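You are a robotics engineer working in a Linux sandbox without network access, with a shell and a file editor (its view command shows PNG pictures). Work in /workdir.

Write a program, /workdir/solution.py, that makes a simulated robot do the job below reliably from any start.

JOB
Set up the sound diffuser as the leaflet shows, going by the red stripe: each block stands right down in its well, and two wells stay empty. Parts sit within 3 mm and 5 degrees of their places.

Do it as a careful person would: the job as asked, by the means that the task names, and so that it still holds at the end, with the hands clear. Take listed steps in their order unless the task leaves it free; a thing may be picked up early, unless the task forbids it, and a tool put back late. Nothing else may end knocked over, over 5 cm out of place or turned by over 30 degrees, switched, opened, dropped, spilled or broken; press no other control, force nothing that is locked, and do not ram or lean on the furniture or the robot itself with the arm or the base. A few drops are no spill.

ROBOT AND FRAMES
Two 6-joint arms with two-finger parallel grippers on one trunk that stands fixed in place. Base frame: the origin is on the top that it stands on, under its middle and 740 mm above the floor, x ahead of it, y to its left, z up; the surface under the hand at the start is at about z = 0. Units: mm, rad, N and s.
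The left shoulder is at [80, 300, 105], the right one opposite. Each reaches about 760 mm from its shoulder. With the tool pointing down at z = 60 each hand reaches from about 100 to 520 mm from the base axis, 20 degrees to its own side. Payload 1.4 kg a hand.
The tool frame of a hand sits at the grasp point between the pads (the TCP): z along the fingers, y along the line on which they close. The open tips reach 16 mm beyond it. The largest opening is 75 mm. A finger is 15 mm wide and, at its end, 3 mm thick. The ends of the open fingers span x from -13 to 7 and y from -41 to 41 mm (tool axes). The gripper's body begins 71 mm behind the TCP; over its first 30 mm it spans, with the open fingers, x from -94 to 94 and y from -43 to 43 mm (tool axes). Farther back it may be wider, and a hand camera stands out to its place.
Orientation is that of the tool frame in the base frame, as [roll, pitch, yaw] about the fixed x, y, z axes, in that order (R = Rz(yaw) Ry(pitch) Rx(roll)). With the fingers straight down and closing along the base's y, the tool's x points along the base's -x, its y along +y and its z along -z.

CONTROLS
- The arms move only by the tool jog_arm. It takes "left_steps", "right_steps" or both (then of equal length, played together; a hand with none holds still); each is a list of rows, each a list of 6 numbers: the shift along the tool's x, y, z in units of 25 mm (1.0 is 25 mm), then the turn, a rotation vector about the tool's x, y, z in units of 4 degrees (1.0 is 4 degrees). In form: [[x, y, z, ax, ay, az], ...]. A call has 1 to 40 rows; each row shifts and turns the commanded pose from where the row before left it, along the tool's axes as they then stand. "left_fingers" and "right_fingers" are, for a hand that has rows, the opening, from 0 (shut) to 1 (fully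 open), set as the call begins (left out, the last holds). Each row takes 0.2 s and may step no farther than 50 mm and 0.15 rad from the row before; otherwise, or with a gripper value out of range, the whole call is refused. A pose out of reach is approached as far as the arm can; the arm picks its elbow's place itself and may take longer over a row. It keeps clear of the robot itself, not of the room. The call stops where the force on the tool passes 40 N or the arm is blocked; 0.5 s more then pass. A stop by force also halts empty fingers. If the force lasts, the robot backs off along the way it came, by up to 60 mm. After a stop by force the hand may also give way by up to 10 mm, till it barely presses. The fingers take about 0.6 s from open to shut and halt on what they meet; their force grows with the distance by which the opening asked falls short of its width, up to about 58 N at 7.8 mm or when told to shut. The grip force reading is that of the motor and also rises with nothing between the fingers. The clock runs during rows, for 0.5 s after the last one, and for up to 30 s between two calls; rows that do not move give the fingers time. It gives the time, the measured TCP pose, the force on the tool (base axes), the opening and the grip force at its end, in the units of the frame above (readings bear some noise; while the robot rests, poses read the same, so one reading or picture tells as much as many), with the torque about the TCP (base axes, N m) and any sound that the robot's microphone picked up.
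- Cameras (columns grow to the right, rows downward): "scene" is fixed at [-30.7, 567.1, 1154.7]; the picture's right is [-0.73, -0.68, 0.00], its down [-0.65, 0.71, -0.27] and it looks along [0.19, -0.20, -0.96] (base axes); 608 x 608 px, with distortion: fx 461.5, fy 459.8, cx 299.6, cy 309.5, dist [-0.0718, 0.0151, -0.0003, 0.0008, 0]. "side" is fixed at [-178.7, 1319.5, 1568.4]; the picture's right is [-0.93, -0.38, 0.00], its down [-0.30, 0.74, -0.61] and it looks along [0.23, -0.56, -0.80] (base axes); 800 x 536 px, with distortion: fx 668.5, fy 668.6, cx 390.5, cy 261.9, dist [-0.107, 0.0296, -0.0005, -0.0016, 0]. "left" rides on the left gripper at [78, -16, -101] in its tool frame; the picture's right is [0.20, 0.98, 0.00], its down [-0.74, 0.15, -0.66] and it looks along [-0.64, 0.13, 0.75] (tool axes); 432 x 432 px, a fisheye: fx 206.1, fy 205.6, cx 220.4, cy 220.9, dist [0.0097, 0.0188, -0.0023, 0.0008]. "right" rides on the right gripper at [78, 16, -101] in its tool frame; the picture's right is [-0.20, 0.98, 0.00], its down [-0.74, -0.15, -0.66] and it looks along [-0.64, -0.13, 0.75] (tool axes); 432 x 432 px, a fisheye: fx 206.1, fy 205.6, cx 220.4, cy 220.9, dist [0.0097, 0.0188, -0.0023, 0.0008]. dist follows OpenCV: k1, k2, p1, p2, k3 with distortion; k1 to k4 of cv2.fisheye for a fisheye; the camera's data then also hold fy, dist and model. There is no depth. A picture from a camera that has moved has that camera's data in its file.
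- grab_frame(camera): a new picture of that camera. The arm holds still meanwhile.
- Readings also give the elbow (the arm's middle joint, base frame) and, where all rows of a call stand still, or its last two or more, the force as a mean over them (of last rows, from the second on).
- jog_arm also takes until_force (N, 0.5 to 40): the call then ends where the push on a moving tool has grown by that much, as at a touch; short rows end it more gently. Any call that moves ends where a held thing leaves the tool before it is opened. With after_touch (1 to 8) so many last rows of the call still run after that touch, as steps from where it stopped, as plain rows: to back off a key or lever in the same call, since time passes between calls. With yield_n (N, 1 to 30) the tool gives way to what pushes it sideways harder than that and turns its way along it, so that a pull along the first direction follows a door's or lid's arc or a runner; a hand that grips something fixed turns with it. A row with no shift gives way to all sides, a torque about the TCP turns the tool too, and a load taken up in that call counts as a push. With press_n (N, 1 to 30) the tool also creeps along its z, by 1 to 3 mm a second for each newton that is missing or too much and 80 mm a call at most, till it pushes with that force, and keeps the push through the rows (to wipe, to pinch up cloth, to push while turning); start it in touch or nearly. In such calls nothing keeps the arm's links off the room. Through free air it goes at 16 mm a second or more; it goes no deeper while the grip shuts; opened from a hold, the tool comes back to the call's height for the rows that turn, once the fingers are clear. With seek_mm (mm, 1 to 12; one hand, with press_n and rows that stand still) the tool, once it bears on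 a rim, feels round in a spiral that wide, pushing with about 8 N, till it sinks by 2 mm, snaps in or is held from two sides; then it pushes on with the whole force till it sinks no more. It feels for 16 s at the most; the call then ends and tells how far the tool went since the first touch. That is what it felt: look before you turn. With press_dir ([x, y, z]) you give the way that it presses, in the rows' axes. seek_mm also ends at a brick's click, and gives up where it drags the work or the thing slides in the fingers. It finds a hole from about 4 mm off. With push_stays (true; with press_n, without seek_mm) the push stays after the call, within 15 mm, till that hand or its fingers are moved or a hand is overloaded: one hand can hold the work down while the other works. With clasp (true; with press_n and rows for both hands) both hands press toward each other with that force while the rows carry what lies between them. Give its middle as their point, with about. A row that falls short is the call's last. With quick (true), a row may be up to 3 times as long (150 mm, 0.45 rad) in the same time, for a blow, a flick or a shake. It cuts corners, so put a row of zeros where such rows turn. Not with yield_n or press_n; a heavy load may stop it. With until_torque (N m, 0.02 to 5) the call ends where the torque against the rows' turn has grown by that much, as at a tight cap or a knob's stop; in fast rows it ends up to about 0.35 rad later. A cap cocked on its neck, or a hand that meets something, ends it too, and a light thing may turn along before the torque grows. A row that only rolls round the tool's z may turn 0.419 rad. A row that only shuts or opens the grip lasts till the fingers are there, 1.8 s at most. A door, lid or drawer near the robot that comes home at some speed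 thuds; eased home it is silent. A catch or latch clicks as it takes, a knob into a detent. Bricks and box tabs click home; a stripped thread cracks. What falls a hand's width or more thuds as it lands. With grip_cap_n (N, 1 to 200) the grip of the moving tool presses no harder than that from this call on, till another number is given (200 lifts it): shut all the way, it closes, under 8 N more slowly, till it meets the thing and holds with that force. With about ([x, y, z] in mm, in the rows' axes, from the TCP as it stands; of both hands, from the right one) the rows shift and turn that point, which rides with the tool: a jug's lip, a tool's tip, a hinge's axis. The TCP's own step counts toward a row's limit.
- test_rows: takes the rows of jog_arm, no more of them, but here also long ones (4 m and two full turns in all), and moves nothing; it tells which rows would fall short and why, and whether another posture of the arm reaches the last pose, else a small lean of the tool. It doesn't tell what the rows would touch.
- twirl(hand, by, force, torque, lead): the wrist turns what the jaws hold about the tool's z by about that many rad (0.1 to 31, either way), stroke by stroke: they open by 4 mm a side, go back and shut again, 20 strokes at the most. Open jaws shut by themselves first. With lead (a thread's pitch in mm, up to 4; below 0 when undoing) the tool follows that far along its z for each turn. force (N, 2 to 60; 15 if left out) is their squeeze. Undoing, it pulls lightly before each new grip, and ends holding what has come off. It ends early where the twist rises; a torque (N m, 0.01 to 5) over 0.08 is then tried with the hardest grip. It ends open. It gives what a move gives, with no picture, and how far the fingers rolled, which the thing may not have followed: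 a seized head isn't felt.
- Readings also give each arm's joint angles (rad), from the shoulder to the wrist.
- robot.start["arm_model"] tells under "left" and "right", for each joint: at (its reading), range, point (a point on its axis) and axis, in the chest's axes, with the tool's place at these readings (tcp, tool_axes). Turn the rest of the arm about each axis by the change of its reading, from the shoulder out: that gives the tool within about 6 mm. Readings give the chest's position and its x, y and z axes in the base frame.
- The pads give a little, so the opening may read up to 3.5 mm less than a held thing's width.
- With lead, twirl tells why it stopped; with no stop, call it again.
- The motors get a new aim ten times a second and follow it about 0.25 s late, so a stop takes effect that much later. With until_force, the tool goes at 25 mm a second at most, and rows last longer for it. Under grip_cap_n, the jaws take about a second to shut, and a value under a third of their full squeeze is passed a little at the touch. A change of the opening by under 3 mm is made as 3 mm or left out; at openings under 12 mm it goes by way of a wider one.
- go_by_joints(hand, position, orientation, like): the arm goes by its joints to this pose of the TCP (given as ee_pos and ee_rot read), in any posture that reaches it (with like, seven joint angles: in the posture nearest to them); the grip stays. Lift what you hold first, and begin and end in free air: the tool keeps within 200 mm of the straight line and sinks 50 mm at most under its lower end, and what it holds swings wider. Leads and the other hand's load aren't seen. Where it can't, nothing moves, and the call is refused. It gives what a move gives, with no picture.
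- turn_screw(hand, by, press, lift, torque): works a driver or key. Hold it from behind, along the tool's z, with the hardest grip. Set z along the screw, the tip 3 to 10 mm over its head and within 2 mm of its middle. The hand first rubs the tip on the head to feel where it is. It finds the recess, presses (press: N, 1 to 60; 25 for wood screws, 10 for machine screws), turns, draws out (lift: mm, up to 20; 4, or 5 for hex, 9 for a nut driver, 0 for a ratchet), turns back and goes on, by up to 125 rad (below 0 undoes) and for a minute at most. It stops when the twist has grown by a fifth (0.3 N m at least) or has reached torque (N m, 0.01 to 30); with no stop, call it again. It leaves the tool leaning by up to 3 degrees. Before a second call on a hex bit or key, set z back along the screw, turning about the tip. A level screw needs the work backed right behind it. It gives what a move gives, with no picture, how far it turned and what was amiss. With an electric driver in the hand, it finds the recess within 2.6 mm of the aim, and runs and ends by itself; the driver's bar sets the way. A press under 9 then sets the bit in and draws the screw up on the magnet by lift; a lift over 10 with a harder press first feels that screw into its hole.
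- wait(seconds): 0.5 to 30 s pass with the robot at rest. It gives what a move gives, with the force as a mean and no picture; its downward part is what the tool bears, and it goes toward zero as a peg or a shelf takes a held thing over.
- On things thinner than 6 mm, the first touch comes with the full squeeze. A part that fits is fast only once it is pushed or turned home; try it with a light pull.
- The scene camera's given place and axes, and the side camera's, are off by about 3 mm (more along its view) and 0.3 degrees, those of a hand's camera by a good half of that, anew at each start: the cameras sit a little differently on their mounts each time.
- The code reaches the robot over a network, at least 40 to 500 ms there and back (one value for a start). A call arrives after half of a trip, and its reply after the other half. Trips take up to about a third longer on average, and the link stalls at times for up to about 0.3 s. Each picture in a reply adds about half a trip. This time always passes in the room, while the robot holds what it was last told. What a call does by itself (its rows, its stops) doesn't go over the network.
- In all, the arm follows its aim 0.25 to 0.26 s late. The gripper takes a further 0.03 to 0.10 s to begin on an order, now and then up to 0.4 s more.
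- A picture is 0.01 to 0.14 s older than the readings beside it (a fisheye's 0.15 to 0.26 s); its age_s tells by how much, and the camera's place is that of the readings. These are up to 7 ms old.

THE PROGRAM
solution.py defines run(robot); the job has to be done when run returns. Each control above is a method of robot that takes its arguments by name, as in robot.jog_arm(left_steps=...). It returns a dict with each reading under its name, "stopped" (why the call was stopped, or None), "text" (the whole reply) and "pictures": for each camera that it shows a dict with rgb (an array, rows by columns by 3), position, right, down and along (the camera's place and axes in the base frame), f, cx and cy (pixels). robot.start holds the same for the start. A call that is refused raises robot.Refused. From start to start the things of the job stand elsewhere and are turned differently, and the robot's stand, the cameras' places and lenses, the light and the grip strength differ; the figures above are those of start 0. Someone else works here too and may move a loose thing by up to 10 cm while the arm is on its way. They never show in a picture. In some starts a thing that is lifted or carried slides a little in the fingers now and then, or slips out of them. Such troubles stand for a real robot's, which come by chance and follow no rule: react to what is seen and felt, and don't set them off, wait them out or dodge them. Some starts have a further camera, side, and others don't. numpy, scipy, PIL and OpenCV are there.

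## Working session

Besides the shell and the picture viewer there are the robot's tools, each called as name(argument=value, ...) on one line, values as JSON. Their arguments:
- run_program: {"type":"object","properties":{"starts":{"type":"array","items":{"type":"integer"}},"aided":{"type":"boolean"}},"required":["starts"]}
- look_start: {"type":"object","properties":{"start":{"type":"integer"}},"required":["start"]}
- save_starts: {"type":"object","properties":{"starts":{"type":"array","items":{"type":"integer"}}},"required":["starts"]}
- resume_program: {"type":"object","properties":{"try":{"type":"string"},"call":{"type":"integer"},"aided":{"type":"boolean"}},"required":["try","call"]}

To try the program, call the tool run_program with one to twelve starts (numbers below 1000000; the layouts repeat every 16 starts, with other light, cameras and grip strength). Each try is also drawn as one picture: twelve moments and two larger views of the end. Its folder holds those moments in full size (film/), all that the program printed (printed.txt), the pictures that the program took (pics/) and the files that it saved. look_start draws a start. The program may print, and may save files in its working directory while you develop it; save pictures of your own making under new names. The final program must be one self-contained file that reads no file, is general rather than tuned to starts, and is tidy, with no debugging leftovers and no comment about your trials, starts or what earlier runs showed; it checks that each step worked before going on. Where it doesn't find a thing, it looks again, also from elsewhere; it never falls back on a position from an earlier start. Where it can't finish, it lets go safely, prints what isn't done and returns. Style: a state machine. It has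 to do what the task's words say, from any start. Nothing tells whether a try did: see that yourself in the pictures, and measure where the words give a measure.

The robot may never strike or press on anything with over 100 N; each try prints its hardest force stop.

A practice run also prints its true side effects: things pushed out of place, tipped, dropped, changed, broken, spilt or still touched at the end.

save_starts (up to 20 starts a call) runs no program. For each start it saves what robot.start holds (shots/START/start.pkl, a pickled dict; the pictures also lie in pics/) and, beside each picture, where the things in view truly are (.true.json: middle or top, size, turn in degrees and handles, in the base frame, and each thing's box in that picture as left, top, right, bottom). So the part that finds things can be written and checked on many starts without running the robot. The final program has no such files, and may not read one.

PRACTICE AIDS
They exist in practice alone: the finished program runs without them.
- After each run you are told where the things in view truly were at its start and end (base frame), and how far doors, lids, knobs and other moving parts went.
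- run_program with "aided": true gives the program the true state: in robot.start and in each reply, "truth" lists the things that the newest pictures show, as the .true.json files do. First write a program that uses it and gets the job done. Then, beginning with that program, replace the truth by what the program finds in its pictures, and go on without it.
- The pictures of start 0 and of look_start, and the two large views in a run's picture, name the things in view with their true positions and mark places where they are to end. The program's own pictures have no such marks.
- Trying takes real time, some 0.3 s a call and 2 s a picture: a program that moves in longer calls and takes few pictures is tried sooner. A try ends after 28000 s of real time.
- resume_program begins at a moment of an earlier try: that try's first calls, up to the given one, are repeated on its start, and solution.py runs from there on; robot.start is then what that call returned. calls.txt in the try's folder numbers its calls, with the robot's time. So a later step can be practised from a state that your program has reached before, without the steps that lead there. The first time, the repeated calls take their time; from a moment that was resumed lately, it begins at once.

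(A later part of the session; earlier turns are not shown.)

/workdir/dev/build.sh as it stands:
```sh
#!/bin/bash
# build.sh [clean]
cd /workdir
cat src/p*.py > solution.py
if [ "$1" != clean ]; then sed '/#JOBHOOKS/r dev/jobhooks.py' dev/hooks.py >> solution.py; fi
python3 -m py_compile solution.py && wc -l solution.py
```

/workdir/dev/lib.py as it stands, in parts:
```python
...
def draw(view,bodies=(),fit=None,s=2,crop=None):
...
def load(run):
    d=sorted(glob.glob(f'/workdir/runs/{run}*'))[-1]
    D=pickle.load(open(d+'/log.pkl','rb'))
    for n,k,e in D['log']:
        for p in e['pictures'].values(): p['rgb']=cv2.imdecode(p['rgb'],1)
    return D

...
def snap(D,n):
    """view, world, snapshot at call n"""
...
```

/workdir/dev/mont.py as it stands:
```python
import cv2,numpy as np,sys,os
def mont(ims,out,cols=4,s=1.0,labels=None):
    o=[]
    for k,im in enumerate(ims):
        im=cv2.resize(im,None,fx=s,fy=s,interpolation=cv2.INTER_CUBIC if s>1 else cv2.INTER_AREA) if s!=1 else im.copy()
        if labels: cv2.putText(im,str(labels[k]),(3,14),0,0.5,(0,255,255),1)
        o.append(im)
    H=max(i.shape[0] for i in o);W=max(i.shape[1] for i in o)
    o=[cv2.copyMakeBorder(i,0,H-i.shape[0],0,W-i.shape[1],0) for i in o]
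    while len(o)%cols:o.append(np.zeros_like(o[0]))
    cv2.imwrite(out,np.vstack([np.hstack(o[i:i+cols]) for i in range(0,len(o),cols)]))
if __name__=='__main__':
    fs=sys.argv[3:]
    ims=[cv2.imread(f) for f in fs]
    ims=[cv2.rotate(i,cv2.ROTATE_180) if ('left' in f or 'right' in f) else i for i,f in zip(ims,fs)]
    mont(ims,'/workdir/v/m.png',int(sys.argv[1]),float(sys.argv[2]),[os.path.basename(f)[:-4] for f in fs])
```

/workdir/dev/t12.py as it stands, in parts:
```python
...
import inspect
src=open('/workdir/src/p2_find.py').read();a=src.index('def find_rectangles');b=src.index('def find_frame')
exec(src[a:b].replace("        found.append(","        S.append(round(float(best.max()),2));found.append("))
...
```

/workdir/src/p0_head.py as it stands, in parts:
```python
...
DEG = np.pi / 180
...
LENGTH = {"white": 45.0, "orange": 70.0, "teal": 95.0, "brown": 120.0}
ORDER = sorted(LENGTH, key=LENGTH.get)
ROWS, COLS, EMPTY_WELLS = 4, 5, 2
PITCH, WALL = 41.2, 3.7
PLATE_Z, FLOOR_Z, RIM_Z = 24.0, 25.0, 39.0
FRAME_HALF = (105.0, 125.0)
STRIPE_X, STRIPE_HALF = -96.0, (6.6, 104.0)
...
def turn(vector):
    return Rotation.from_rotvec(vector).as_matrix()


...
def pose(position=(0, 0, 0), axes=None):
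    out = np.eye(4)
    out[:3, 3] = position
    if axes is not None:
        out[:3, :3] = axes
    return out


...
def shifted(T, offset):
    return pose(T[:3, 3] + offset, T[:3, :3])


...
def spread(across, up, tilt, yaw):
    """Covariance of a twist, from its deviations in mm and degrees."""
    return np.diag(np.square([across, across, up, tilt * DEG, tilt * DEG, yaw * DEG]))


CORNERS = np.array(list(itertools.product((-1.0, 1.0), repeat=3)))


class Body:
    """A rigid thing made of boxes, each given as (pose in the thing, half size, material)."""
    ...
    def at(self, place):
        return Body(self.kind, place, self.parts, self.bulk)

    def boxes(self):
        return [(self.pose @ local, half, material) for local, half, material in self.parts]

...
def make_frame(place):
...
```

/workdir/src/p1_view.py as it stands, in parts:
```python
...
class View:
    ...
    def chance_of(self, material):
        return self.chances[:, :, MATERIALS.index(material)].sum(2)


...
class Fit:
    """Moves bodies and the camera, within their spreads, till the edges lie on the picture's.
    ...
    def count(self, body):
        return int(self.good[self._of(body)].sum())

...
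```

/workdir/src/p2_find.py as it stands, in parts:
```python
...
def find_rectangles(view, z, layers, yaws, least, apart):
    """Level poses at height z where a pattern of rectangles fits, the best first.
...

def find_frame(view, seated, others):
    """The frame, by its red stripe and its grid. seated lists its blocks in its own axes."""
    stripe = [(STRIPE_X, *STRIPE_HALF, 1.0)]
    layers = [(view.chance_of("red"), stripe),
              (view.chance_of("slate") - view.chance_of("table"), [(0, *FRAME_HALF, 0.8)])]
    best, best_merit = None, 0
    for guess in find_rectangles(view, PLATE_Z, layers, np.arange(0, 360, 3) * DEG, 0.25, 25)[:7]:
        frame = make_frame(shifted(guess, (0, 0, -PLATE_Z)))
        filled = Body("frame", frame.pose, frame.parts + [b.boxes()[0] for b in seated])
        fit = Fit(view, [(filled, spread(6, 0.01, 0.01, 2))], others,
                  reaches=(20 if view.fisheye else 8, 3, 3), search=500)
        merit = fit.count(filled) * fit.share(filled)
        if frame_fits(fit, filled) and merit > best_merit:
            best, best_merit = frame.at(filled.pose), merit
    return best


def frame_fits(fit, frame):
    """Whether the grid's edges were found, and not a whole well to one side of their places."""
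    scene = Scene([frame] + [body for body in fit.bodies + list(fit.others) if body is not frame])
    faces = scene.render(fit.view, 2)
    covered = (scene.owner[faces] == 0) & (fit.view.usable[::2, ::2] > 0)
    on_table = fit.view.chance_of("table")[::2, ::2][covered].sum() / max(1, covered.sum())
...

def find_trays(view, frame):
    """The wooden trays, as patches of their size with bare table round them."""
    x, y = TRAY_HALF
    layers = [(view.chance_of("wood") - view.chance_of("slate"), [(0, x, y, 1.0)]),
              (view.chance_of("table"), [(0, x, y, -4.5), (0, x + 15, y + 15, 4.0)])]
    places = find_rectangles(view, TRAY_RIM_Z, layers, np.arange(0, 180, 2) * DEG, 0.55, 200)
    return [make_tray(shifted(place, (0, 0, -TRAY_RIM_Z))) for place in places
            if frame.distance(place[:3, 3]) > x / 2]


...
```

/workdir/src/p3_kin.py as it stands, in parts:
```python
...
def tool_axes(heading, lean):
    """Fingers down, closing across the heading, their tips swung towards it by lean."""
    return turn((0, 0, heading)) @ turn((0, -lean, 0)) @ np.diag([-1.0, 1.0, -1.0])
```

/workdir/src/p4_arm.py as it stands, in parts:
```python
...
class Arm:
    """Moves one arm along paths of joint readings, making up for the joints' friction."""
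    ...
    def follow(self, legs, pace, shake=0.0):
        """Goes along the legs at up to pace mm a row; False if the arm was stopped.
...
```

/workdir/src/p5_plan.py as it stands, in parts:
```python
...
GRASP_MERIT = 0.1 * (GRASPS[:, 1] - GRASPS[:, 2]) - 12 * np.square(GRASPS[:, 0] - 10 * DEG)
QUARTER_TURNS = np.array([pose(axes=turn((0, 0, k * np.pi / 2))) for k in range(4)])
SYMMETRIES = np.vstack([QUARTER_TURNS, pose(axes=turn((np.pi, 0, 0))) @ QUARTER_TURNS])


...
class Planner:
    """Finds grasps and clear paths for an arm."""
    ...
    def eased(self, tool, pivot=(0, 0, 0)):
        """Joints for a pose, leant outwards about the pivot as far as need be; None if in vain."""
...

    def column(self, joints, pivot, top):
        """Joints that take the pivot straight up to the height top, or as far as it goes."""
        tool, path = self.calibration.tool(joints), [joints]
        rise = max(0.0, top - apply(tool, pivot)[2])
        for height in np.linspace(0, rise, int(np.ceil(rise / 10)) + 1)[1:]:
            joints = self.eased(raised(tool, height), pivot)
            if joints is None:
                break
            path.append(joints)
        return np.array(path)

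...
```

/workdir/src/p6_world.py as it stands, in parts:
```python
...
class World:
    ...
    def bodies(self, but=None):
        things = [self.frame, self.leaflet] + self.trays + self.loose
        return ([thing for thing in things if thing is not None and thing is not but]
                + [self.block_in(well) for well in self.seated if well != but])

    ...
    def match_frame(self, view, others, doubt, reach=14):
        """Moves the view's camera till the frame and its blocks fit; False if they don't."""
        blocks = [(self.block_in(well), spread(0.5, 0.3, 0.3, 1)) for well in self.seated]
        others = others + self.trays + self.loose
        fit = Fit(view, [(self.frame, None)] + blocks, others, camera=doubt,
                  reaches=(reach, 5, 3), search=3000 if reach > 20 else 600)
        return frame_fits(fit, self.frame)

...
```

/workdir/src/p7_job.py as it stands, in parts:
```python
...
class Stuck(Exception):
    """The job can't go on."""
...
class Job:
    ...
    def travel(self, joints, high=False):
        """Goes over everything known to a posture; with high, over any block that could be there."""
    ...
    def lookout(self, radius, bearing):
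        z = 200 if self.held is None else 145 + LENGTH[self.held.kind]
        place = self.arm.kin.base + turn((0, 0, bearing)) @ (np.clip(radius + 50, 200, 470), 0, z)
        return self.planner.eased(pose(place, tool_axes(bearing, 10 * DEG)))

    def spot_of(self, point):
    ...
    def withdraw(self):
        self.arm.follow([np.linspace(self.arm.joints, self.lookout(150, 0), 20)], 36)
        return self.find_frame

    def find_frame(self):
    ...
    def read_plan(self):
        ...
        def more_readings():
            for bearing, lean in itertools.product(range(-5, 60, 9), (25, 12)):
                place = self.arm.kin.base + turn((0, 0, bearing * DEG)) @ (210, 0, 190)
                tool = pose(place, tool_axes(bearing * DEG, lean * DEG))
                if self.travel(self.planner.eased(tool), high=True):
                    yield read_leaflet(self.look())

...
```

```bash
cd /workdir && cut -c1-330 runs/013_start0/log.txt | tail -n +14
```

```text
   move 16 t 54.5 [227.9 310.4 205.8] err [ 0.2 -1.1  0.8 -0.  -0.3 -0.1] F [0.8, -0.4, 0.8] w 75.0 
   move 18 t 61.5 [261.2 283.  163.4] err [-0.7  0.3 -1.7 -0.2  0.4 -0. ] F [-0.7, -0.2, 0.3] w 75.0 
   cal 19 554/0.85/0.13 1.2 [ 0.2 -0.1  1.3  0.8  2.2  3.7 -4.6 -5.2 -0.7 -1.9 -1.7  0.1 -0.2  0.3  0. ]
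   move 21 t 72.4 [252.4 459.3 189.6] err [-0.3 -0.4 -0.4 -0.2  0.1 -0.1] F [-1.2, -1.5, -1.2] w 75.0 
   cal 22 240/0.79/0.06 1.4 [ 0.1 -0.1  1.2  1.1  2.1  3.6 -5.1 -5.5 -0.7 -2.1 -1.6  0.1 -0.3  0.1  0. ]
CALIBRATE 22 -> find_frame 
   move 24 t 82.2 [112.1 492.5 200.7] err [ 0.2 -0.7  0.7  0.1  0.   0.1] F [0.0, 0.0, 0.1] w 75.0 
   move 26 t 90.3 [201.6 159.  200.2] err [ 0.1  0.4  0.2  0.  -0.1  0.2] F [-0.1, 0.6, -0.3] w 75.0 
FIND_FRAME 27 -> calibrate 
   move 28 t 96.9 [256.2 253.6 170.2] err [ 1.2  0.   0.2  0.3 -0.2  0. ] F [0.5, -0.1, 0.8] w 75.0 
   move 30 t 102.3 [215.6  88.2 189.9] err [ 0.   0.  -0.1  0.   0.2 -0. ] F [0.0, -0.2, 0.8] w 75.0 
   move 32 t 107.7 [361.8 228.1 170.2] err [-0.2  0.   0.2  0.1 -0.1 -0.1] F [0.0, -1.0, -0.2] w 75.0 
   cal 33 547/0.90/0.13 0.1 [-0.5  0.4  0.3  2.   2.6  2.9 -4.5 -6.6 -1.4  0.2 -0.5  0.2 -0.   0.  -0. ]
   move 34 t 114.5 [254.1 253.6 164.2] err [-0.9  0.1 -0.9  0.   0.2 -0. ] F [-0.3, 0.2, -0.4] w 75.0 
   cal 35 541/0.86/0.05 0.8 [ 1.  -0.3  1.   1.7  2.4  4.6 -4.6 -7.1 -1.5 -2.6 -1.2 -0.3 -0.2  0.1  0. ]
   leaflet bw.bo otowb wb.tw twbot [459.2 380.4  59.9]
   move 36 t 121.9 [274.  249.6 254.3] err [-0.5  0.7 -0.7 -0.1 -0.1  0.1] F [-0.8, -0.2, -1.0] w 75.0 
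   move 38 t 126.1 [227.7 311.  205.4] err [ 0.  -0.4  0.5 -0.2 -0.1 -0. ] F [0.2, 0.0, -0.2] w 75.0 
   move 40 t 133.1 [261.8 282.7 164.4] err [-0.1 -0.1 -0.6 -0.   0.3  0. ] F [-0.7, -0.4, -1.0] w 75.0 
   cal 41 555/0.86/0.16 1.3 [ 0.4 -0.1  1.3  0.8  2.2  3.9 -4.5 -5.9 -0.8 -1.9 -1.5  0.1 -0.2  0.3  0. ]
   move 43 t 144.0 [253.4 459.3 190.1] err [ 0.7 -0.4  0.2 -0.  -0.2 -0.2] F [-0.5, 0.2, -0.3] w 75.0 
   cal 44 238/0.79/0.06 1.5 [ 0.2 -0.   1.2  1.   2.1  3.8 -5.  -5.5 -0.9 -1.9 -1.8  0.1 -0.3  0.2  0. ]
CALIBRATE 44 -> find_frame 
   move 46 t 153.7 [111.9 493.1 201. ] err [ 0.  -0.1  1.   0.  -0.1  0.1] F [-0.1, -0.6, 0.5] w 75.0 
   move 48 t 161.8 [201.9 158.2 199.8] err [ 0.4 -0.4 -0.2 -0.   0.   0.2] F [-0.1, 0.5, 0.7] w 75.0 
FIND_FRAME 49 -> calibrate 
   move 50 t 168.5 [253.6 254.2 169.3] err [-1.4  0.7 -0.7  0.2  0.3 -0.1] F [-1.7, 0.6, -0.6] w 75.0 
   cal 51 594/0.79/0.15 0.1 [-0.7  0.   0.3  1.9  2.5  2.8 -4.8 -3.4 -1.3  0.3 -0.3  0.2 -0.   0.  -0. ]
   move 52 t 174.0 [217.   87.3 189.1] err [ 1.4 -0.9 -0.9  0.1 -0.1  0. ] F [1.0, -1.5, 1.3] w 75.0 
   move 54 t 179.3 [363.2 227.9 171.6] err [ 1.2 -0.1  1.6 -0.1 -0.3  0.2] F [0.1, -0.5, 0.2] w 75.0 
   cal 55 523/0.88/0.16 0.6 [ 0.4 -0.2  0.6  2.   2.6  4.  -3.8 -6.6 -0.7  0.1 -0.3  0.1  0.   0.  -0. ]
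   move 56 t 186.2 [254.1 253.4 164.9] err [-0.9 -0.1 -0.  -0.1 -0.  -0.2] F [0.8, -1.0, 1.4] w 75.0 
   cal 57 517/0.83/0.13 0.6 [ 0.5 -0.3  0.8  1.8  2.6  4.1 -5.4 -6.2 -1.2 -1.7 -0.5 -0.3 -0.   0.1 -0. ]
   leaflet bw.bo otowb wb.tw twbot [459.7 380.7  59. ]
   move 58 t 193.6 [275.6 249.1 254.2] err [ 1.2  0.2 -0.8  0.1 -0.1 -0.1] F [-0.1, -1.1, -0.6] w 75.0 
   move 60 t 197.8 [226.9 311.  203.7] err [-0.8 -0.4 -1.4 -0.1  0.5 -0.1] F [0.7, 0.3, 0.6] w 75.0 
   move 62 t 204.8 [261.7 282.2 165.2] err [-0.2 -0.5  0.2 -0.1  0.   0.2] F [-0.5, 0.7, 0.1] w 75.0 
   cal 63 557/0.84/0.17 0.9 [ 0.2  0.   0.5  1.6  2.3  3.8 -4.6 -4.8 -1.6 -1.4 -1.3 -0.6 -0.1  0.3  0. ]
   move 65 t 215.6 [252.7 459.5 190.3] err [ 0.  -0.2  0.3 -0.1 -0.3 -0. ] F [0.9, -0.3, 0.3] w 75.0 
   cal 66 244/0.81/0.05 1.4 [ 0.2 -0.   0.4  1.8  2.2  3.8 -5.  -5.4 -1.6 -1.7 -1.1 -0.6 -0.2  0.1  0. ]
CALIBRATE 66 -> find_frame 
   move 68 t 225.3 [112.1 493.2 200. ] err [ 0.2  0.   0.  -0.1 -0.1 -0.1] F [0.0, 1.0, 0.0] w 75.0 
   move 70 t 233.4 [201.5 159.  199.9] err [-0.   0.4 -0.1  0.1 -0.  -0.1] F [-1.0, 0.4, -1.8] w 75.0 
FIND_FRAME 71 -> calibrate 
Traceback (most recent call last):
  File "solution.py", line 1640, in run
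    try: Job(REC).run()
         ~~~~~~~~~~~~^^
  File "solution.py", line 1309, in run
    state = state()
  File "solution.py", line 1602, in g
    r=f(*a,**k);after(r,*a,**k);return r
  File "solution.py", line 1406, in calibrate
    self.attempt("calibrate the arm on the frame", 3)
    ~~~~~~~~~~~~^^^^^^^^^^^^^^^^^^^^^^^^^^^^^^^^^^^^^
  File "solution.py", line 1316, in attempt
    raise Stuck("could not " + what)
<run_path>.Stuck: could not calibrate the arm on the frame
```

```bash
cd /workdir && python3 - <<'E'
s=open('src/p2_find.py').read()
a=s.index('def find_frame(');b=s.index('def find_trays')
s=s[:a]+'''def find_frame(view, seated, others):
    """The frame, by its red stripe and its grid. seated lists its blocks in its own axes."""
    def matched(place, reach):
        filled = Body("frame", place, make_frame(place).parts + [b.boxes()[0] for b in seated])
        fit = Fit(view, [(filled, spread(6, 0.01, 0.01, 2))], others, reaches=(reach, 3, 3),
                  search=500)
        return fit.share(filled) * min(1.0, fit.count(filled) / 150), filled.pose

    layers = [(view.chance_of("red"), [(STRIPE_X, *STRIPE_HALF, 1.0)]),
              (view.chance_of("slate") - view.chance_of("table"), [(0, *FRAME_HALF, 0.8)])]
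    guesses = find_rectangles(view, PLATE_Z, layers, np.arange(0, 360, 3) * DEG, 0.25, 25)[:7]
    share, place = max((matched(shifted(guess, (0, 0, -PLATE_Z)), 20 if view.fisheye else 8)
                        for guess in guesses), key=lambda match: match[0], default=(0, None))
    if share < 0.55:
        return None
    one_well_off = [place @ quarter @ pose((PITCH, 0, 0)) @ quarter.T for quarter in QUARTER_TURNS]
    if max(matched(other, 3)[0] for other in one_well_off) > share - 0.08:
        return None
    return make_frame(place)


'''+s[b:]
open('src/p2_find.py','w').write(s)
s=open('src/p6_world.py').read()
s=s.replace("return frame_fits(fit, self.frame)","return fit.share(self.frame) > 0.5 and fit.count(self.frame) > 60")
open('src/p6_world.py','w').write(s)
s=open('src/p5_plan.py').read()
l='''QUARTER_TURNS = np.array([pose(axes=turn((0, 0, k * np.pi / 2))) for k in range(4)])
SYMMETRIES = np.vstack([QUARTER_TURNS, pose(axes=turn((np.pi, 0, 0))) @ QUARTER_TURNS])
'''
s=s.replace(l,'');open('src/p5_plan.py','w').write(s)
s=open('src/p0_head.py').read()
s=s.replace("repeat=3)))\n","repeat=3)))\n"+l);open('src/p0_head.py','w').write(s)
E
dev/build.sh
```

```text
1638 solution.py
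```

run_program(starts=[0], aided=true)

```text
start 0: the program ran to its end; ended at 148 s after 54 calls; force stops 0; side effects: none; picture: runs/014_start0/film.png
truly, at the start (base frame, mm): diffuser frame middle [260.0, 260.0, 20.0], turned -90.0 degrees; short block middle [181.0, 499.0, 28.0], turned -95.0 degrees; short block middle [181.0, 88.0, 28.0], turned -88.0 degrees; short block middle [181.0, 566.0, 28.0], turned -92.0 degrees; short block middle [181.0, -180.0, 28.0], turned -85.0 degrees; short block middle [181.0, -113.0, 28.0], turned -89.0 degrees; medium block middle [181.0, 432.0, 40.0], turned -93.0 degrees; medium block middle [181.0, 633.0, 40.0], turned -86.0 degrees; medium block middle [181.0, 700.0, 40.0], turned -90.0 degrees; medium block middle [181.0, 21.0, 40.0], turned -94.0 degrees; long block middle [181.0, -46.0, 53.0], turned -87.0 degrees; long block middle [251.0, 466.0, 53.0], turned -91.0 degrees; long block middle [251.0, -146.0, 53.0], turned -95.0 degrees; long block middle [251.0, -79.0, 53.0], turned -88.0 degrees; extra long block middle [251.0, 600.0, 65.0], turned -92.0 degrees; extra long block middle [251.0, 667.0, 65.0], turned -85.0 degrees
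truly, at the end (base frame, mm): diffuser frame middle [260.0, 260.0, 20.0], turned -90.0 degrees; short block middle [181.0, 499.0, 28.0], turned -95.0 degrees; short block middle [181.0, 88.0, 28.0], turned -88.0 degrees; short block middle [181.0, 566.0, 28.0], turned -92.0 degrees; short block middle [181.0, -180.0, 28.0], turned -85.0 degrees; short block middle [181.0, -113.0, 28.0], turned -89.0 degrees; medium block middle [181.0, 432.0, 40.0], turned -93.0 degrees; medium block middle [181.0, 633.0, 40.0], turned -86.0 degrees; medium block middle [181.0, 700.0, 40.0], turned -90.0 degrees; medium block middle [181.0, 21.0, 40.0], turned -94.0 degrees; long block middle [181.0, -46.0, 53.0], turned -87.0 degrees; long block middle [251.0, 466.0, 53.0], turned -91.0 degrees; long block middle [251.0, -146.0, 53.0], turned -95.0 degrees; long block middle [251.0, -79.0, 53.0], turned -88.0 degrees; extra long block middle [251.0, 600.0, 65.0], turned -92.0 degrees; extra long block middle [251.0, 667.0, 65.0], turned -85.0 degrees
CRASH
END t 147.7 calls 54 real 139 cpu 29
```

```bash
cd /workdir && cut -c1-530 runs/014_start0/log.txt | tail -n 32
```

```text
   !! 48 jog_arm {'left hand out of reach, approached as far as the arm can': 'row 1 (row 1: the arm would meet the other arm; short by 14.0 mm and 0.052 rad)'}
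   move 48 t 139.6 [ 182.2 -154.1  199.5] err [  8.9 -31.3 114.  -18.7  -1.8  16. ] F [-1.1, 2.9, -1.7] w 48.0 FAILED
APPROACH 48 -> choose 
CHOOSE 48 -> approach w(174,-121,28|-1,0|2.2) (2, 4) grasp [ 0.   0.  19.5] lean 4 head -91 gap [8.9]
   fingers 48.0 48.0 0.2 [-0.81, 2.54, -1.54]
   !! 50 jog_arm {'left hand out of reach, approached as far as the arm can': 'row 1 (row 1: the arm would meet the other arm; short by 14.0 mm and 0.052 rad)'}
   move 50 t 142.3 [ 182.2 -154.2  199.6] err [  8.9 -31.4 114.1 -18.7  -1.8  16. ] F [-0.7, 2.3, -0.4] w 48.0 FAILED
APPROACH 50 -> choose 
CHOOSE 50 -> approach w(174,-121,28|-1,0|2.2) (2, 4) grasp [ 0.   0.  19.5] lean 4 head -91 gap [8.9]
   fingers 48.0 48.0 0.1 [-0.73, 2.17, -1.37]
   !! 52 jog_arm {'left hand out of reach, approached as far as the arm can': 'row 1 (row 1: the arm would meet the other arm; short by 13.0 mm and 0.052 rad)'}
   move 52 t 145.0 [ 182.2 -154.2  199.6] err [  8.9 -31.4 114.1 -18.7  -1.8  16. ] F [-0.6, 1.6, -1.3] w 48.0 FAILED
APPROACH 52 -> choose 
CHOOSE 52 -> approach w(174,-121,28|-1,0|2.2) (2, 4) grasp [ 0.   0.  19.5] lean 4 head -91 gap [8.9]
   fingers 48.0 48.0 0.0 [-0.73, 2.35, -1.73]
   !! 54 jog_arm {'left hand out of reach, approached as far as the arm can': 'row 1 (row 1: the arm would meet the other arm; short by 14.0 mm and 0.052 rad)'}
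   move 54 t 147.7 [ 182.3 -154.1  199.8] err [  9.  -31.3 114.3 -18.7  -1.8  16. ] F [-0.2, 1.8, -1.0] w 48.0 FAILED
APPROACH 54 -> choose 
Traceback (most recent call last):
  File "solution.py", line 1634, in run
    try: Job(REC).run()
         ~~~~~~~~~~~~^^
  File "solution.py", line 1303, in run
    state = state()
  File "solution.py", line 1596, in g
    r=f(*a,**k);after(r,*a,**k);return r
  File "solution.py", line 1463, in choose
    self.attempt("get a " + kind + " block", 10)
    ~~~~~~~~~~~~^^^^^^^^^^^^^^^^^^^^^^^^^^^^^^^^
  File "solution.py", line 1310, in attempt
    raise Stuck("could not " + what)
<run_path>.Stuck: could not get a white block
```

```bash
cd /workdir && cut -c1-530 runs/014_start0/log.txt | sed -n '24,42p'; python3 - <<'E'
exec(open('/workdir/dev/lib.py').read())
D=load('014');e=D['log'][-1][2];print(e['right_ee_pos'],e['right_elbow'],e['right_joint angles'],e['left_joint angles'])
print(D['start']['arm_model']['right'])
E
```

```text
   cal 22 234/0.79 1.9 [ 0.5 -0.   0.2  2.2  2.3  4.  -5.9 -6.  -2.  -2.  -1.3 -0.5 -0.2 -0.1  0. ]
CALIBRATE 22 -> read_plan 
   review 22 17 [array([210., 561.]), array([207., -54.]), array([ 303., -414.])] w(174,-190,27|7,0|1.7) w(175,80,27|5,0|1.7) w(177,561,28|-2,0|1.6) w(174,-123,28|4,0|1.6) w(177,494,28|-6,0|1.5) o(175,13,40|-8,0|1.6) o(176,696,40|0,0|1.5) o(176,628,40|4,0|1.4) t(245,-89,52|4,0|1.8) t(246,-157,52|-2,0|1.8) t(247,460,52|-1,0|1.7) t(175,-55,53|3,0|1.6) b(247,663,65|7,0|1.9) b(246,46,65|2,0|1.8) b(247,596,65|-2,0|1.8) b(245,-21,65|8,0|1.7) b(247,528,65|-3,0|1.5)
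READ_PLAN 22 -> survey 
   move 23 t 86.0 [189.4 743.4 198.5] err [-0.6 -0.2 -1.5 -0.2 -0.2 -0.1] F [0.0, -2.6, -2.2] w 75.0 
   review 24 17 [array([210., 561.]), array([207., -54.]), array([ 303., -414.])] w(174,-190,27|7,0|1.7) w(175,80,27|5,0|1.7) w(177,561,28|-2,0|1.6) w(174,-123,28|4,0|1.6) w(177,494,28|-6,0|1.5) o(172,698,40|0,0|2.1) o(175,13,40|-8,0|1.6) o(176,628,40|4,0|1.4) t(245,-89,52|4,0|1.8) t(246,-157,52|-2,0|1.8) t(247,460,52|-1,0|1.7) t(175,-55,53|3,0|1.6) b(245,663,65|4,1|2.7) b(246,46,65|2,0|1.8) b(247,596,65|-2,0|1.8) b(245,-21,65|8,0|1.7) b(247,528,65|-3,0|1.5)
   move 25 t 90.3 [191.8 675.6 198.9] err [-1.   0.4 -1.2 -0.2  0.   0.3] F [0.6, 0.6, 0.1] w 75.0 
   review 26 17 [array([210., 561.]), array([207., -54.]), array([ 303., -414.])] w(174,-190,27|7,0|1.7) w(175,80,27|5,0|1.7) w(177,561,28|-2,0|1.6) w(174,-123,28|4,0|1.6) w(177,494,28|-6,0|1.5) o(173,700,40|-0,1|2.7) o(173,631,40|3,0|2.7) o(175,13,40|-8,0|1.6) t(245,-89,52|4,0|1.8) t(246,-157,52|-2,0|1.8) t(247,460,52|-1,0|1.7) t(175,-55,53|3,0|1.6) b(245,665,65|4,1|2.8) b(245,596,65|-4,1|2.7) b(246,46,65|2,0|1.8) b(245,-21,65|8,0|1.7) b(247,528,65|-3,0|1.5)
   move 27 t 95.0 [197.2 607.2 201. ] err [-0.   0.3  1.  -0.1 -0.  -0. ] F [1.6, 0.2, -0.6] w 75.0 
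   review 28 17 [array([210., 561.]), array([207., -54.]), array([ 303., -414.])] w(173,496,28|-5,0|2.9) w(173,562,28|-1,0|2.4) w(174,-190,27|7,0|1.7) w(175,80,27|5,0|1.7) w(174,-123,28|4,0|1.6) o(173,632,40|3,0|2.8) o(173,701,40|-0,1|2.7) o(175,13,40|-8,0|1.6) t(245,-89,52|4,0|1.8) t(246,-157,52|-2,0|1.8) t(247,460,52|-1,0|1.7) t(175,-55,53|3,0|1.6) b(245,666,65|4,2|2.8) b(245,597,65|-2,1|2.7) b(244,528,65|-5,1|2.3) b(246,46,65|2,0|1.8) b(245,-21,65|8,0|1.7)
   move 29 t 101.5 [285.1 492.5 200.6] err [ 0.3  0.4  0.6  0.4 -0.  -0. ] F [0.3, 0.9, 1.0] w 75.0 
   review 30 18 [array([210., 561.]), array([207., -54.]), array([ 303., -414.])] w(174,496,28|-5,0|2.6) w(174,564,28|-1,0|2.5) w(174,-190,27|7,0|1.7) w(175,80,27|5,0|1.7) w(174,-123,28|4,0|1.6) o(173,633,40|3,1|2.8) o(173,702,40|0,1|2.8) o(174,429,40|-3,0|2.6) o(175,13,40|-8,0|1.6) t(245,462,52|-2,0|2.6) t(245,-89,52|4,0|1.8) t(246,-157,52|-2,0|1.8) t(175,-55,53|3,0|1.6) b(245,530,65|-3,1|2.9) b(245,599,65|-2,1|2.9) b(245,666,65|4,2|2.8) b(246,46,65|2,0|1.8) b(245,-21,65|8,0|1.7)
   move 31 t 111.5 [197.7  35.4 197.8] err [-1.1 -0.2 -2.3  0.6 -0.   0.1] F [0.3, 1.1, -1.4] w 75.0 
   review 32 18 [array([210., 561.]), array([207., -54.]), array([ 303., -414.])] w(174,496,28|-5,0|2.6) w(174,564,28|-1,0|2.5) w(173,79,27|3,0|2.3) w(174,-190,27|7,0|1.7) w(174,-123,28|4,0|1.6) o(173,633,40|3,1|2.8) o(173,702,40|0,1|2.8) o(174,429,40|-3,0|2.6) o(170,9,40|-3,0|2.4) t(249,-95,53|2,0|2.7) t(245,462,52|-2,0|2.6) t(249,-164,53|-4,0|2.5) t(177,-59,53|4,0|2.5) b(245,530,65|-3,1|2.9) b(245,599,65|-2,1|2.9) b(245,666,65|4,2|2.8) b(249,-25,65|4,1|2.8) b(248,43,65|1,1|2.7)
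   move 33 t 118.8 [ 182.8 -154.3  198.1] err [ 0.7 -0.5 -1.9  0.4  0.1  0.1] F [1.5, -6.3, 2.7] w 75.0 
   review 34 18 [array([210., 561.]), array([207., -54.]), array([ 303., -414.])] w(174,496,28|-5,0|2.6) w(174,564,28|-1,0|2.5) w(173,79,27|3,0|2.3) w(173,-193,27|4,0|2.3) w(174,-121,28|-1,0|2.2) o(173,633,40|3,1|2.8) o(173,702,40|0,1|2.8) o(174,429,40|-3,0|2.6) o(170,9,40|-3,0|2.4) t(246,-88,52|2,1|2.8) t(176,-53,52|2,0|2.8) t(247,-156,52|-5,1|2.7) t(245,462,52|-2,0|2.6) b(245,530,65|-3,1|2.9) b(245,599,65|-2,1|2.9) b(245,666,65|4,2|2.8) b(249,-25,65|4,1|2.8) b(248,43,65|1,1|2.7)
SURVEY 34 -> choose 
CHOOSE 34 -> approach w(174,-121,28|-1,0|2.2) (2, 4) grasp [ 0.   0.  19.5] lean 4 head -91 gap [8.9]
   fingers 48.0 48.0 0.2 [0.23, -0.97, 0.57]
[397.0, -295.9, 124.4] [194.0, -298.9, 342.9] [0.009, 0.445, 0.0, 1.285, 1.428, 1.566, 0.009] [1.304, 0.757, 0.0, 0.443, 1.492, 1.534, -0.07]
{'at': [0.00803, 0.44471, 0.0, 1.28509, 1.42803, 1.56486, 0.00803], 'range': [[-2.58309, 3.01942], [-1.53589, 2.05949], [0.0, 0.0], [0.03491, 3.05433], [-1.53589, 1.53589], [0.03491, 3.10669], [-2.05949, 2.05949]], 'point': [[60.0, -300.0, -40.9], [80.0, -299.8, 0.0], [80.0, -299.8, 0.0], [193.6, -298.9, 238.4], [445.0, -296.9, 258.8], [483.3, -296.6, 184.2], [443.2, -296.7, 149.5]], 'axis': [[0.0, 0.0, 1.0], [-0.0081, 1.0, 0.0], [0.0, 0.0, 0.0], [-0.0081, 1.0, 0.0], [-0.0081, 1.0, 0.0], [-0.9998, -0.0081, 0.0161], [-0.0162, 0.0059, -0.9999]], 'slides': [False, False, False, False, False, False, False], 'tcp': [397.1, -295.9, 19.3], 'tool_axes': [[-0.9999, 0.0, 0.0162], [0.0001, 1.0, 0.0059], [-0.0162, 0.0059, -0.9999]]}
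```

```bash
cd /workdir && python3 - <<'E'
s=open('src/p7_job.py').read()
s=s.replace('''        z = 200 if self.held is None else 145 + LENGTH[self.held.kind]
        place = self.arm.kin.base + turn((0, 0, bearing)) @ (np.clip(radius + 50, 200, 470), 0, z)
        return self.planner.eased(pose(place, tool_axes(bearing, 10 * DEG)))
''','''        z = 200 if self.held is None else 145 + LENGTH[self.held.kind]
        return self.planner.posture(np.clip(radius + 50, 200, 470), bearing, z)
''')
s=s.replace('''        self.arm.follow([np.linspace(self.arm.joints, self.lookout(150, 0), 20)], 36)
        return self.find_frame
''','''        """Draws both hands in and swings the right arm out of the left one's way."""
        for arm, bearing in ((Arm(self.robot, "right"), -80 * DEG), (self.arm, 75 * DEG)):
            stops = [arm.joints] + [Planner(arm.calibration).posture(200, b, 200) for b in (0, bearing)]
            if not arm.follow([np.linspace(a, b, 20) for a, b in zip(stops, stops[1:])], 36):
                raise Stuck("could not draw the " + arm.hand + " arm in")
        return self.find_frame
''')
s=s.replace('''                place = self.arm.kin.base + turn((0, 0, bearing * DEG)) @ (210, 0, 190)
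                tool = pose(place, tool_axes(bearing * DEG, lean * DEG))
                if self.travel(self.planner.eased(tool), high=True):
''','''                if self.travel(self.planner.posture(210, bearing * DEG, 190, lean * DEG), high=True):
''')
open('src/p7_job.py','w').write(s)
s=open('src/p5_plan.py').read()
s=s.replace('''    def column(self''','''    def posture(self, radius, bearing, z, lean=10 * DEG):
        place = self.kin.base + turn((0, 0, bearing)) @ (radius, 0, z)
        return self.eased(pose(place, tool_axes(bearing, lean)))

    def column(self''')
open('src/p5_plan.py','w').write(s)
s=open('src/p2_find.py').read()
s=s.replace("> x / 2]\n","> x / 2][:TRAYS]\n")
open('src/p2_find.py','w').write(s)
s=open('src/p0_head.py').read()
s=s.replace("ROWS, COLS, EMPTY_WELLS = 4, 5, 2","ROWS, COLS, EMPTY_WELLS, TRAYS = 4, 5, 2, 2")
open('src/p0_head.py','w').write(s)
E
dev/build.sh
```

```text
1643 solution.py
```

run_program(starts=[0], aided=true)

```text
start 0: the program ran to its end; ended at 408 s after 140 calls; force stops 0; side effects: none; picture: runs/015_start0/film.png
truly, at the start (base frame, mm): diffuser frame middle [260.0, 260.0, 20.0], turned -90.0 degrees; short block middle [181.0, 499.0, 28.0], turned -95.0 degrees; short block middle [181.0, 88.0, 28.0], turned -88.0 degrees; short block middle [181.0, 566.0, 28.0], turned -92.0 degrees; short block middle [181.0, -180.0, 28.0], turned -85.0 degrees; short block middle [181.0, -113.0, 28.0], turned -89.0 degrees; medium block middle [181.0, 432.0, 40.0], turned -93.0 degrees; medium block middle [181.0, 633.0, 40.0], turned -86.0 degrees; medium block middle [181.0, 700.0, 40.0], turned -90.0 degrees; medium block middle [181.0, 21.0, 40.0], turned -94.0 degrees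; long block middle [181.0, -46.0, 53.0], turned -87.0 degrees; long block middle [251.0, 466.0, 53.0], turned -91.0 degrees; long block middle [251.0, -146.0, 53.0], turned -95.0 degrees; long block middle [251.0, -79.0, 53.0], turned -88.0 degrees; extra long block middle [251.0, 600.0, 65.0], turned -92.0 degrees; extra long block middle [251.0, 667.0, 65.0], turned -85.0 degrees
truly, at the end (base frame, mm): diffuser frame middle [260.0, 260.0, 20.0], turned -90.0 degrees; short block middle [198.0, 301.0, 48.0], turned 180.0 degrees; short block middle [322.0, 301.0, 48.0], turned 0.0 degrees; short block middle [280.0, 342.0, 48.0], turned 180.0 degrees; short block middle [181.0, -180.0, 28.0], turned -85.0 degrees; short block middle [280.0, 178.0, 48.0], turned 0.0 degrees; medium block middle [181.0, 432.0, 40.0], turned -93.0 degrees; medium block middle [181.0, 633.0, 40.0], turned -86.0 degrees; medium block middle [181.0, 700.0, 40.0], turned -90.0 degrees; medium block middle [181.0, 21.0, 40.0], turned -94.0 degrees; long block middle [181.0, -46.0, 53.0], turned -87.0 degrees; long block middle [251.0, 466.0, 53.0], turned -91.0 degrees; long block middle [251.0, -146.0, 53.0], turned -95.0 degrees; long block middle [251.0, -79.0, 53.0], turned -88.0 degrees; extra long block middle [251.0, 600.0, 65.0], turned -92.0 degrees; extra long block middle [251.0, 667.0, 65.0], turned -85.0 degrees
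CRASH
END t 407.8 calls 140 real 421 cpu 57
```

```bash
cd /workdir && sed -n '/^SURVEY/,$p' runs/015_start0/log.txt | cut -c1-200 | head -120 | grep -v '^   fingers'
```

```text
SURVEY 37 -> choose 
CHOOSE 37 -> approach w(173,-125,23|3,0|2.2) (2, 0) grasp [-0.   0.  19.5] lean 12 head -87 gap [10.8]
   move 39 t 141.3 [ 173.1 -123.7   78.1] err [ 0.5  1.3 -6.4  0.8  0.3  0.3] F [-0.2, -1.3, 1.2] w 48.0 
APPROACH 40 -> survey 
   move 41 t 147.0 [199.1  33.3 199.1] err [-0.9 -0.4 -0.9  0.1  0.1 -0.3] F [-0.1, -0.9, -0.6] w 48.0 
   review 42 16 [array([210., 561.]), array([ 453., -426.])] w(175,496,28|-5,0|2.8) w(175,562,28|-2,0|2.4) w(173,79,22|2,0|2.4) o(173,701,40|-0,1|2.7) o(174,429,40|-3,0|2.6) o(170,8,35|-2,0|2.3) o(168
   review 43 16 [array([210., 561.]), array([ 453., -426.])] w(175,496,28|-5,0|2.8) w(175,562,28|-2,0|2.4) w(173,79,22|2,0|2.3) o(173,701,40|-0,1|2.7) o(174,429,40|-3,0|2.6) o(170,8,35|-1,0|2.3) o(168
   move 44 t 155.2 [ 183.1 -153.5  198.9] err [ 1.8  0.6 -1.1  0.2  0.2  0. ] F [0.9, -3.9, 1.8] w 48.0 
   review 45 17 [array([210., 561.]), array([ 453., -426.])] w(175,496,28|-5,0|2.8) w(175,562,28|-2,0|2.4) w(173,79,22|2,0|2.3) w(172,-124,22|3,0|2.2) o(173,701,40|-0,1|2.7) o(174,429,40|-3,0|2.6) o(1
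   move 46 t 162.9 [200.9 159.5 199.5] err [-0.6  0.9 -0.5 -0.1  0.  -0.1] F [-1.9, 0.2, -0.8] w 48.0 
   move 48 t 171.0 [111.7 492.9 198.5] err [-0.2 -0.3 -1.5 -0.4 -0.1 -0.2] F [0.5, 0.9, 1.0] w 48.0 
   review 49 18 [array([210., 561.]), array([ 453., -426.])] w(175,496,28|-5,0|2.8) w(175,562,28|-2,0|2.4) w(173,79,22|2,0|2.3) w(172,-124,22|3,0|2.2) w(175,-193,23|5,0|1.7) o(173,701,40|-0,1|2.7) o(1
   move 51 t 188.2 [ 167.9 -158.6  197.5] err [ 1.  -0.9 -2.6  0.4  0.   0.2] F [0.5, -1.9, 0.3] w 48.0 
   review 52 18 [array([210., 561.]), array([ 453., -426.])] w(175,496,28|-5,0|2.8) w(175,562,28|-2,0|2.4) w(173,79,22|2,0|2.3) w(171,-125,22|2,0|2.2) w(175,-193,23|5,0|1.7) o(173,701,40|-0,1|2.7) o(1
SURVEY 52 -> choose 
CHOOSE 52 -> approach w(171,-125,22|2,0|2.2) (2, 4) grasp [-0.   0.  19.5] lean 8 head -88 gap [12.7]
   move 54 t 196.0 [ 173.1 -125.7   82.6] err [ 2.2 -1.1 -1.3 -0.  -0.1  0. ] F [-0.4, 1.4, -0.4] w 48.0 
APPROACH 55 -> take w(173,-129,22|2,0|2.1) (2, 4) grasp [-0.   0.  19.5] lean 8 head -88 gap [9.]
   move 56 t 199.5 [ 172.7 -128.4   83.9] err [-0.7  0.4  5.  -0.4 -0.1  0.2] F [-0.5, 2.1, -0.2] w 48.0 
   move 57 t 203.5 [ 173.6 -129.6   45.6] err [ 0.3 -0.8  3.7 -0.4 -0.2  0.1] F [-1.1, 0.7, -0.9] w 48.0 
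TAKE 58 -> carry 
   move 59 t 213.6 [275.  171.6  97.5] err [-1.3  0.4  0.8 -0.3  0.2 -0.2] F [-0.2, -0.1, -0.4] w 35.1 
CARRY 59 -> align 
   load 60 off [-9.9  1.4 21.6] [-0.1  5.5 -0.2] held [10.8 -0.2 24.7] [ 0.7 14.   0. ] 21/0.60 frame 608/0.83 [255.2 251.6] -0.2
   move 61 t 217.4 [280.3 169.8  99.1] err [-0.1  0.   1.  -0.2 -0.1  0.2] F [-0.7, -0.8, -0.4] w 35.1 
ALIGN 61 -> align 
   load 62 off [-2.6  0.3 23.2] [-0.1  3.4  0.9] held [11.4  0.7 24. ] [ 0.4 17.3 -0.9] 24/0.52 frame 539/0.84 [255.4 252.1] -0.0
   move 63 t 221.1 [279.3 170.   94.2] err [-0.5  0.6 -0.1  0.   0.2  0.2] F [0.7, 0.3, -0.1] w 35.1 
ALIGN 63 -> align 
   load 64 off [ 2.4  1.1 17.1] [-0.9 -2.4  1.2] held [10.1  0.7 25.7] [ 1.2 14.6 -1.7] 28/0.62 frame 561/0.87 [255.2 251.2] -0.2
   move 65 t 224.6 [277.6 168.3  96.1] err [-1.2  0.1  1.  -0.2  0.1 -0. ] F [-0.3, 1.3, -0.7] w 35.1 
ALIGN 65 -> align 
   load 66 off [-0.   0.2 18.5] [-0.4 -0.6  0.1] held [ 9.1  1.  26.4] [ 1.3 14.  -1.9] 26/0.60 frame 549/0.84 [255.1 251.4] -0.2
ALIGN 66 -> insert 
   move 67 t 229.1 [277.7 167.1  77.6] err [-0.4 -0.7  1.6 -0.2 -0.1  0.2] F [0.5, 0.1, 0.1] w 35.1 
   load 68 off [-1.1 -0.7  4.8] [-0.6  2.3  1.4] held [ 7.7  1.4 21.7] [ 1.7 16.6 -3.2] 20/0.59 frame 542/0.88 [254.9 251.2] -0.1
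INSERT 68 -> release 
   move 70 t 234.2 [274.9 168.3 102.8] err [-1.8  1.  -0.3  0.2  0.3  0.3] F [-0.6, 0.8, -0.4] w 46.0 
RELEASE 71 -> choose 
CHOOSE 71 -> approach w(173,79,22|2,0|2.3) (2, 0) grasp [ 0.   0.  19.5] lean 16 head -88 gap [9.9]
   move 73 t 243.8 [172.8  78.6  84.6] err [-0.1 -0.6  0.8 -0.2 -0.1  0.1] F [-1.2, -0.3, -0.4] w 49.0 
APPROACH 74 -> survey 
   review 75 17 [array([210., 561.]), array([ 453., -426.])] w(175,496,28|-5,0|2.8) w(175,562,28|-2,0|2.4) w(173,79,22|2,0|2.3) w(179,-203,23|6,0|2.1) o(173,701,40|-0,1|2.7) o(174,429,40|-3,0|2.6) o(1
SURVEY 75 -> choose 
CHOOSE 75 -> approach w(173,79,22|2,0|2.3) (3, 1) grasp [ 0.   0.  19.5] lean 12 head -88 gap [11.4]
   move 77 t 250.8 [172.5  81.2  83.9] err [-0.4  1.9 -0.1  0.4 -0.  -0. ] F [-1.7, 3.6, -2.3] w 49.0 
APPROACH 78 -> take w(173,79,22|2,0|2.3) (3, 1) grasp [ 0.   0.  19.5] lean 12 head -88 gap [11.4]
   move 79 t 254.1 [174.   78.7  80. ] err [ 1.1 -0.5  1.2 -0.1 -0.2 -0.2] F [-0.9, 1.5, -0.4] w 49.0 
   move 80 t 258.1 [174.4  77.1  45.2] err [ 1.5 -2.1  3.4 -0.5 -0.2  0.1] F [0.9, -0.3, 0.9] w 49.0 
   move 81 t 262.0 [173.1  79.8  84.3] err [0.2 0.5 0.4 0.1 0.1 0.2] F [0.8, 0.9, -0.2] w 49.0 
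TAKE 81 -> choose 
CHOOSE 81 -> approach w(173,79,22|2,0|2.3) (3, 1) grasp [ 0.   0.  19.5] lean 12 head -88 gap [11.4]
   move 83 t 267.1 [173.7  79.   84.3] err [ 0.8 -0.3  0.5 -0.1 -0.1  0.2] F [0.4, 1.1, -0.7] w 49.0 
APPROACH 84 -> take w(173,79,22|2,0|2.3) (3, 1) grasp [ 0.   0.  19.5] lean 12 head -88 gap [11.4]
   move 85 t 270.5 [172.8  79.4  78.8] err [-0.1  0.2 -0.1  0.1 -0.1  0.1] F [-1.1, 0.7, -0.7] w 49.0 
   move 86 t 274.2 [174.1  76.5  43.8] err [ 1.1 -2.7  2.  -0.4 -0.3 -0.1] F [-0.2, 2.0, -0.3] w 49.0 
TAKE 87 -> carry 
   move 88 t 283.4 [320.5 292.3  96.2] err [ 0.7 -1.8  1.4 -0.1 -0.2 -0.2] F [0.9, 0.4, 0.2] w 35.1 
CARRY 88 -> align 
   load 89 off [ 5.  -2.5 32.9] [-0.2  0.9 -0.5] held [ 1.6  0.3 14.9] [ 0.2 13.9  0.3] 32/0.73 frame 545/0.86 [255.1 253.8] 0.0
   move 90 t 286.7 [314.7 294.6  94.6] err [-0.3  0.2 -1.4 -0.1  0.3 -0. ] F [1.0, 0.1, -0.1] w 35.1 
ALIGN 90 -> align 
   load 91 off [-1.1 -0.4 31.6] [-0.2  0.6 -0.2] held [ 1.7  0.3 14.7] [ 0.3 14.3  0.3] 30/0.68 frame 519/0.81 [254.9 254.1] 0.1
   move 92 t 290.2 [315.2 295.5  81.1] err [0.2 0.6 0.  0.  0.1 0.2] F [-0.6, 0.5, -0.5] w 35.1 
ALIGN 92 -> align 
   load 93 off [-0.3  1.2 18.4] [-0.  -0.5  0.3] held [ 1.9  0.2 14.4] [ 0.4 13.8  0.4] 21/0.47 frame 549/0.80 [254.8 253.8] -0.0
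ALIGN 93 -> insert 
   move 94 t 294.7 [316.6 295.1  63.5] err [ 1.1  0.6  2.3 -0.1 -0.2  0.1] F [-0.4, 0.0, 0.4] w 35.1 
   load 95 off [-0.7 -0.7  2. ] [-0.4  0.5  0.4] held [ 3.2 -0.3 12.9] [ 0.7 14.7 -0. ] 19/0.61 frame 541/0.79 [255.1 254.1] 0.1
INSERT 95 -> release 
   move 97 t 299.7 [317.  296.8  90. ] err [-0.2  1.2 -1.5  0.   0.2  0.2] F [0.1, 1.0, -0.3] w 46.0 
RELEASE 98 -> choose 
CHOOSE 98 -> approach w(175,562,28|-2,0|2.4) (0, 1) grasp [-0.  -0.  19.5] lean 0 head 178 gap [8.6]
   move 101 t 314.3 [174.7 563.7  89.8] err [-0.2  1.3  0.2  0.2 -0.  -0. ] F [0.1, 1.3, 0.4] w 49.0 
APPROACH 102 -> survey 
   review 103 16 [array([210., 561.]), array([ 453., -426.])] w(174,495,29|-3,0|2.5) w(173,563,28|-5,0|2.4) w(179,-203,23|6,0|2.1) o(173,631,41|4,1|2.8) o(173,426,40|-3,0|2.7) o(173,701,41|2,1|2.5) o(
SURVEY 103 -> choose 
CHOOSE 103 -> approach w(174,495,29|-3,0|2.5) (0, 1) grasp [ 0.   0.  19.5] lean 4 head 177 gap [8.6]
   move 105 t 321.9 [174.  494.4  90.2] err [-0.2 -0.5 -0.2 -0.3  0.1 -0.2] F [0.1, -0.3, 0.2] w 49.0 
APPROACH 106 -> take w(173,496,29|-4,0|2.2) (0, 1) grasp [ 0.   0.  19.5] lean 4 head 176 gap [8.5]
   move 107 t 325.4 [172.1 494.5  84.8] err [-0.9 -1.2 -0.5 -0.1  0.2  0.3] F [-0.3, 0.1, -0.3] w 49.0 
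   move 108 t 329.2 [172.5 494.8  48.8] err [-0.6 -0.9  0.5  0.   0.2  0.2] F [0.5, -0.4, -0.5] w 49.0 
TAKE 109 -> carry 
   move 110 t 339.2 [192.1 294.9  92.7] err [-0.1 -0.2 -0.7  0.   0.2  0.3] F [-1.4, 0.5, -1.2] w 35.2 
CARRY 110 -> align 
   load 111 off [-1.  -0.6 23. ] [ 0.1 -1.   1.2] held [-1.5 -0.3 19.6] [-0.  -4.1 -0.5] 11/0.31 frame 524/0.74 [253.8 254. ] -0.3
   move 112 t 342.5 [193.4 295.1  88.3] err [ 0.  -0.4  0.7  0.1  0.   0.1] F [-0.3, 0.3, -0.3] w 35.2 
ALIGN 112 -> align 
   load 113 off [ 2.6 -2.  21.4] [-2.4  0.2  1.2] held [-1.1 -3.1 16.7] [-0.2 -1.6 -1.8] 22/0.61 frame 496/0.71 [254.  254.4] -0.2
   move 114 t 345.9 [190.7 295.9  88.8] err [ 0.2  0.6  0.7  0.1 -0.   0.1] F [-0.7, -0.1, -1.1] w 35.2 
ALIGN 114 -> align 
   load 115 off [-0.7  0.6 22. ] [ 0.3  0.3 -0.2] held [-0.9 -2.5 16.8] [-0.4 -1.9 -1.5] 18/0.51 frame 488/0.72 [254.3 254.3] -0.2
ALIGN 115 -> insert 
   move 116 t 350.6 [192.2 295.1  68.3] err [ 1.  -0.2  2.9 -0.2 -0.3  0.5] F [0.5, 0.9, 0.5] w 35.2 
   load 117 off [ 3.3 -3.1  2.5] [ 0.  -0.7  1.5] held [ 1.9 -4.2 15.8] [ 0.2 -2.2 -2.5] 12/0.44 frame 506/0.72 [253.9 254.3] -0.2
INSERT 117 -> release 
   move 119 t 355.7 [188.6 298.1  96.5] err [-0.7 -0.3  0.4 -0.1  0.  -0.2] F [-0.3, 0.0, -0.6] w 46.2 
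RELEASE 120 -> choose 
CHOOSE 120 -> approach w(173,564,28|-1,0|2.2) (2, 0) grasp [ 0.   0.  19.5] lean 8 head 89 gap [6.2]
   move 122 t 364.6 [173.8 563.6  90.3] err [ 0.9 -0.6  1.1  0.1 -0.1 -0. ] F [-0.3, 0.1, 0.3] w 46.2 
APPROACH 123 -> survey 
   review 124 15 [array([210., 561.]), array([ 453., -426.])] w(175,562,29|-2,0|2.3) w(179,-203,23|6,0|2.1) o(173,428,40|-3,1|2.8) o(175,633,42|3,1|2.6) o(173,701,41|2,1|2.5) o(179,-2,36|0,0|2.2) t(24
SURVEY 124 -> choose 
CHOOSE 124 -> approach w(175,562,29|-2,0|2.3) (2, 0) grasp [ 0.   0.  19.5] lean 0 head 178 gap [7.9]
   move 126 t 375.8 [175.1 563.6  91.3] err [-0.   1.3  1.   0.   0.   0.2] F [-0.2, 1.0, -0.1] w 46.2 
```

```bash
cd /workdir && cat > dev/see.py <<'E'
exec(open('/workdir/dev/lib.py').read())
# see.py run [raw] [full] n...
a=sys.argv[2:];raw='raw' in a;full='full' in a;D=load(sys.argv[1]);ims=[]
for n in [int(x) for x in a if x.isdigit()]:
    v,w,s=snap(D,n);B=w.bodies()+([s['held'].at(s['tool']@s['held'].pose)] if s['held'] else [])
    if raw: v.usable[:]=1
    im=draw(v,() if raw else B,crop=None if full or not v.fisheye else (66,0,366,260))
    if ims: im=cv2.resize(im,ims[0].shape[1::-1])
    cv2.putText(im,str(n),(5,25),0,.8,(0,0,255),2);ims.append(im)
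c=min(len(ims),2 if full else 3)
while len(ims)%c: ims.append(0*ims[0])
cv2.imwrite('/workdir/v/a.png',np.vstack([np.hstack(ims[i:i+c]) for i in range(0,len(ims),c)]))
E
python3 dev/see.py 015 40 55 60 68 74 102 111 113 123
```

```text
(no output)
```

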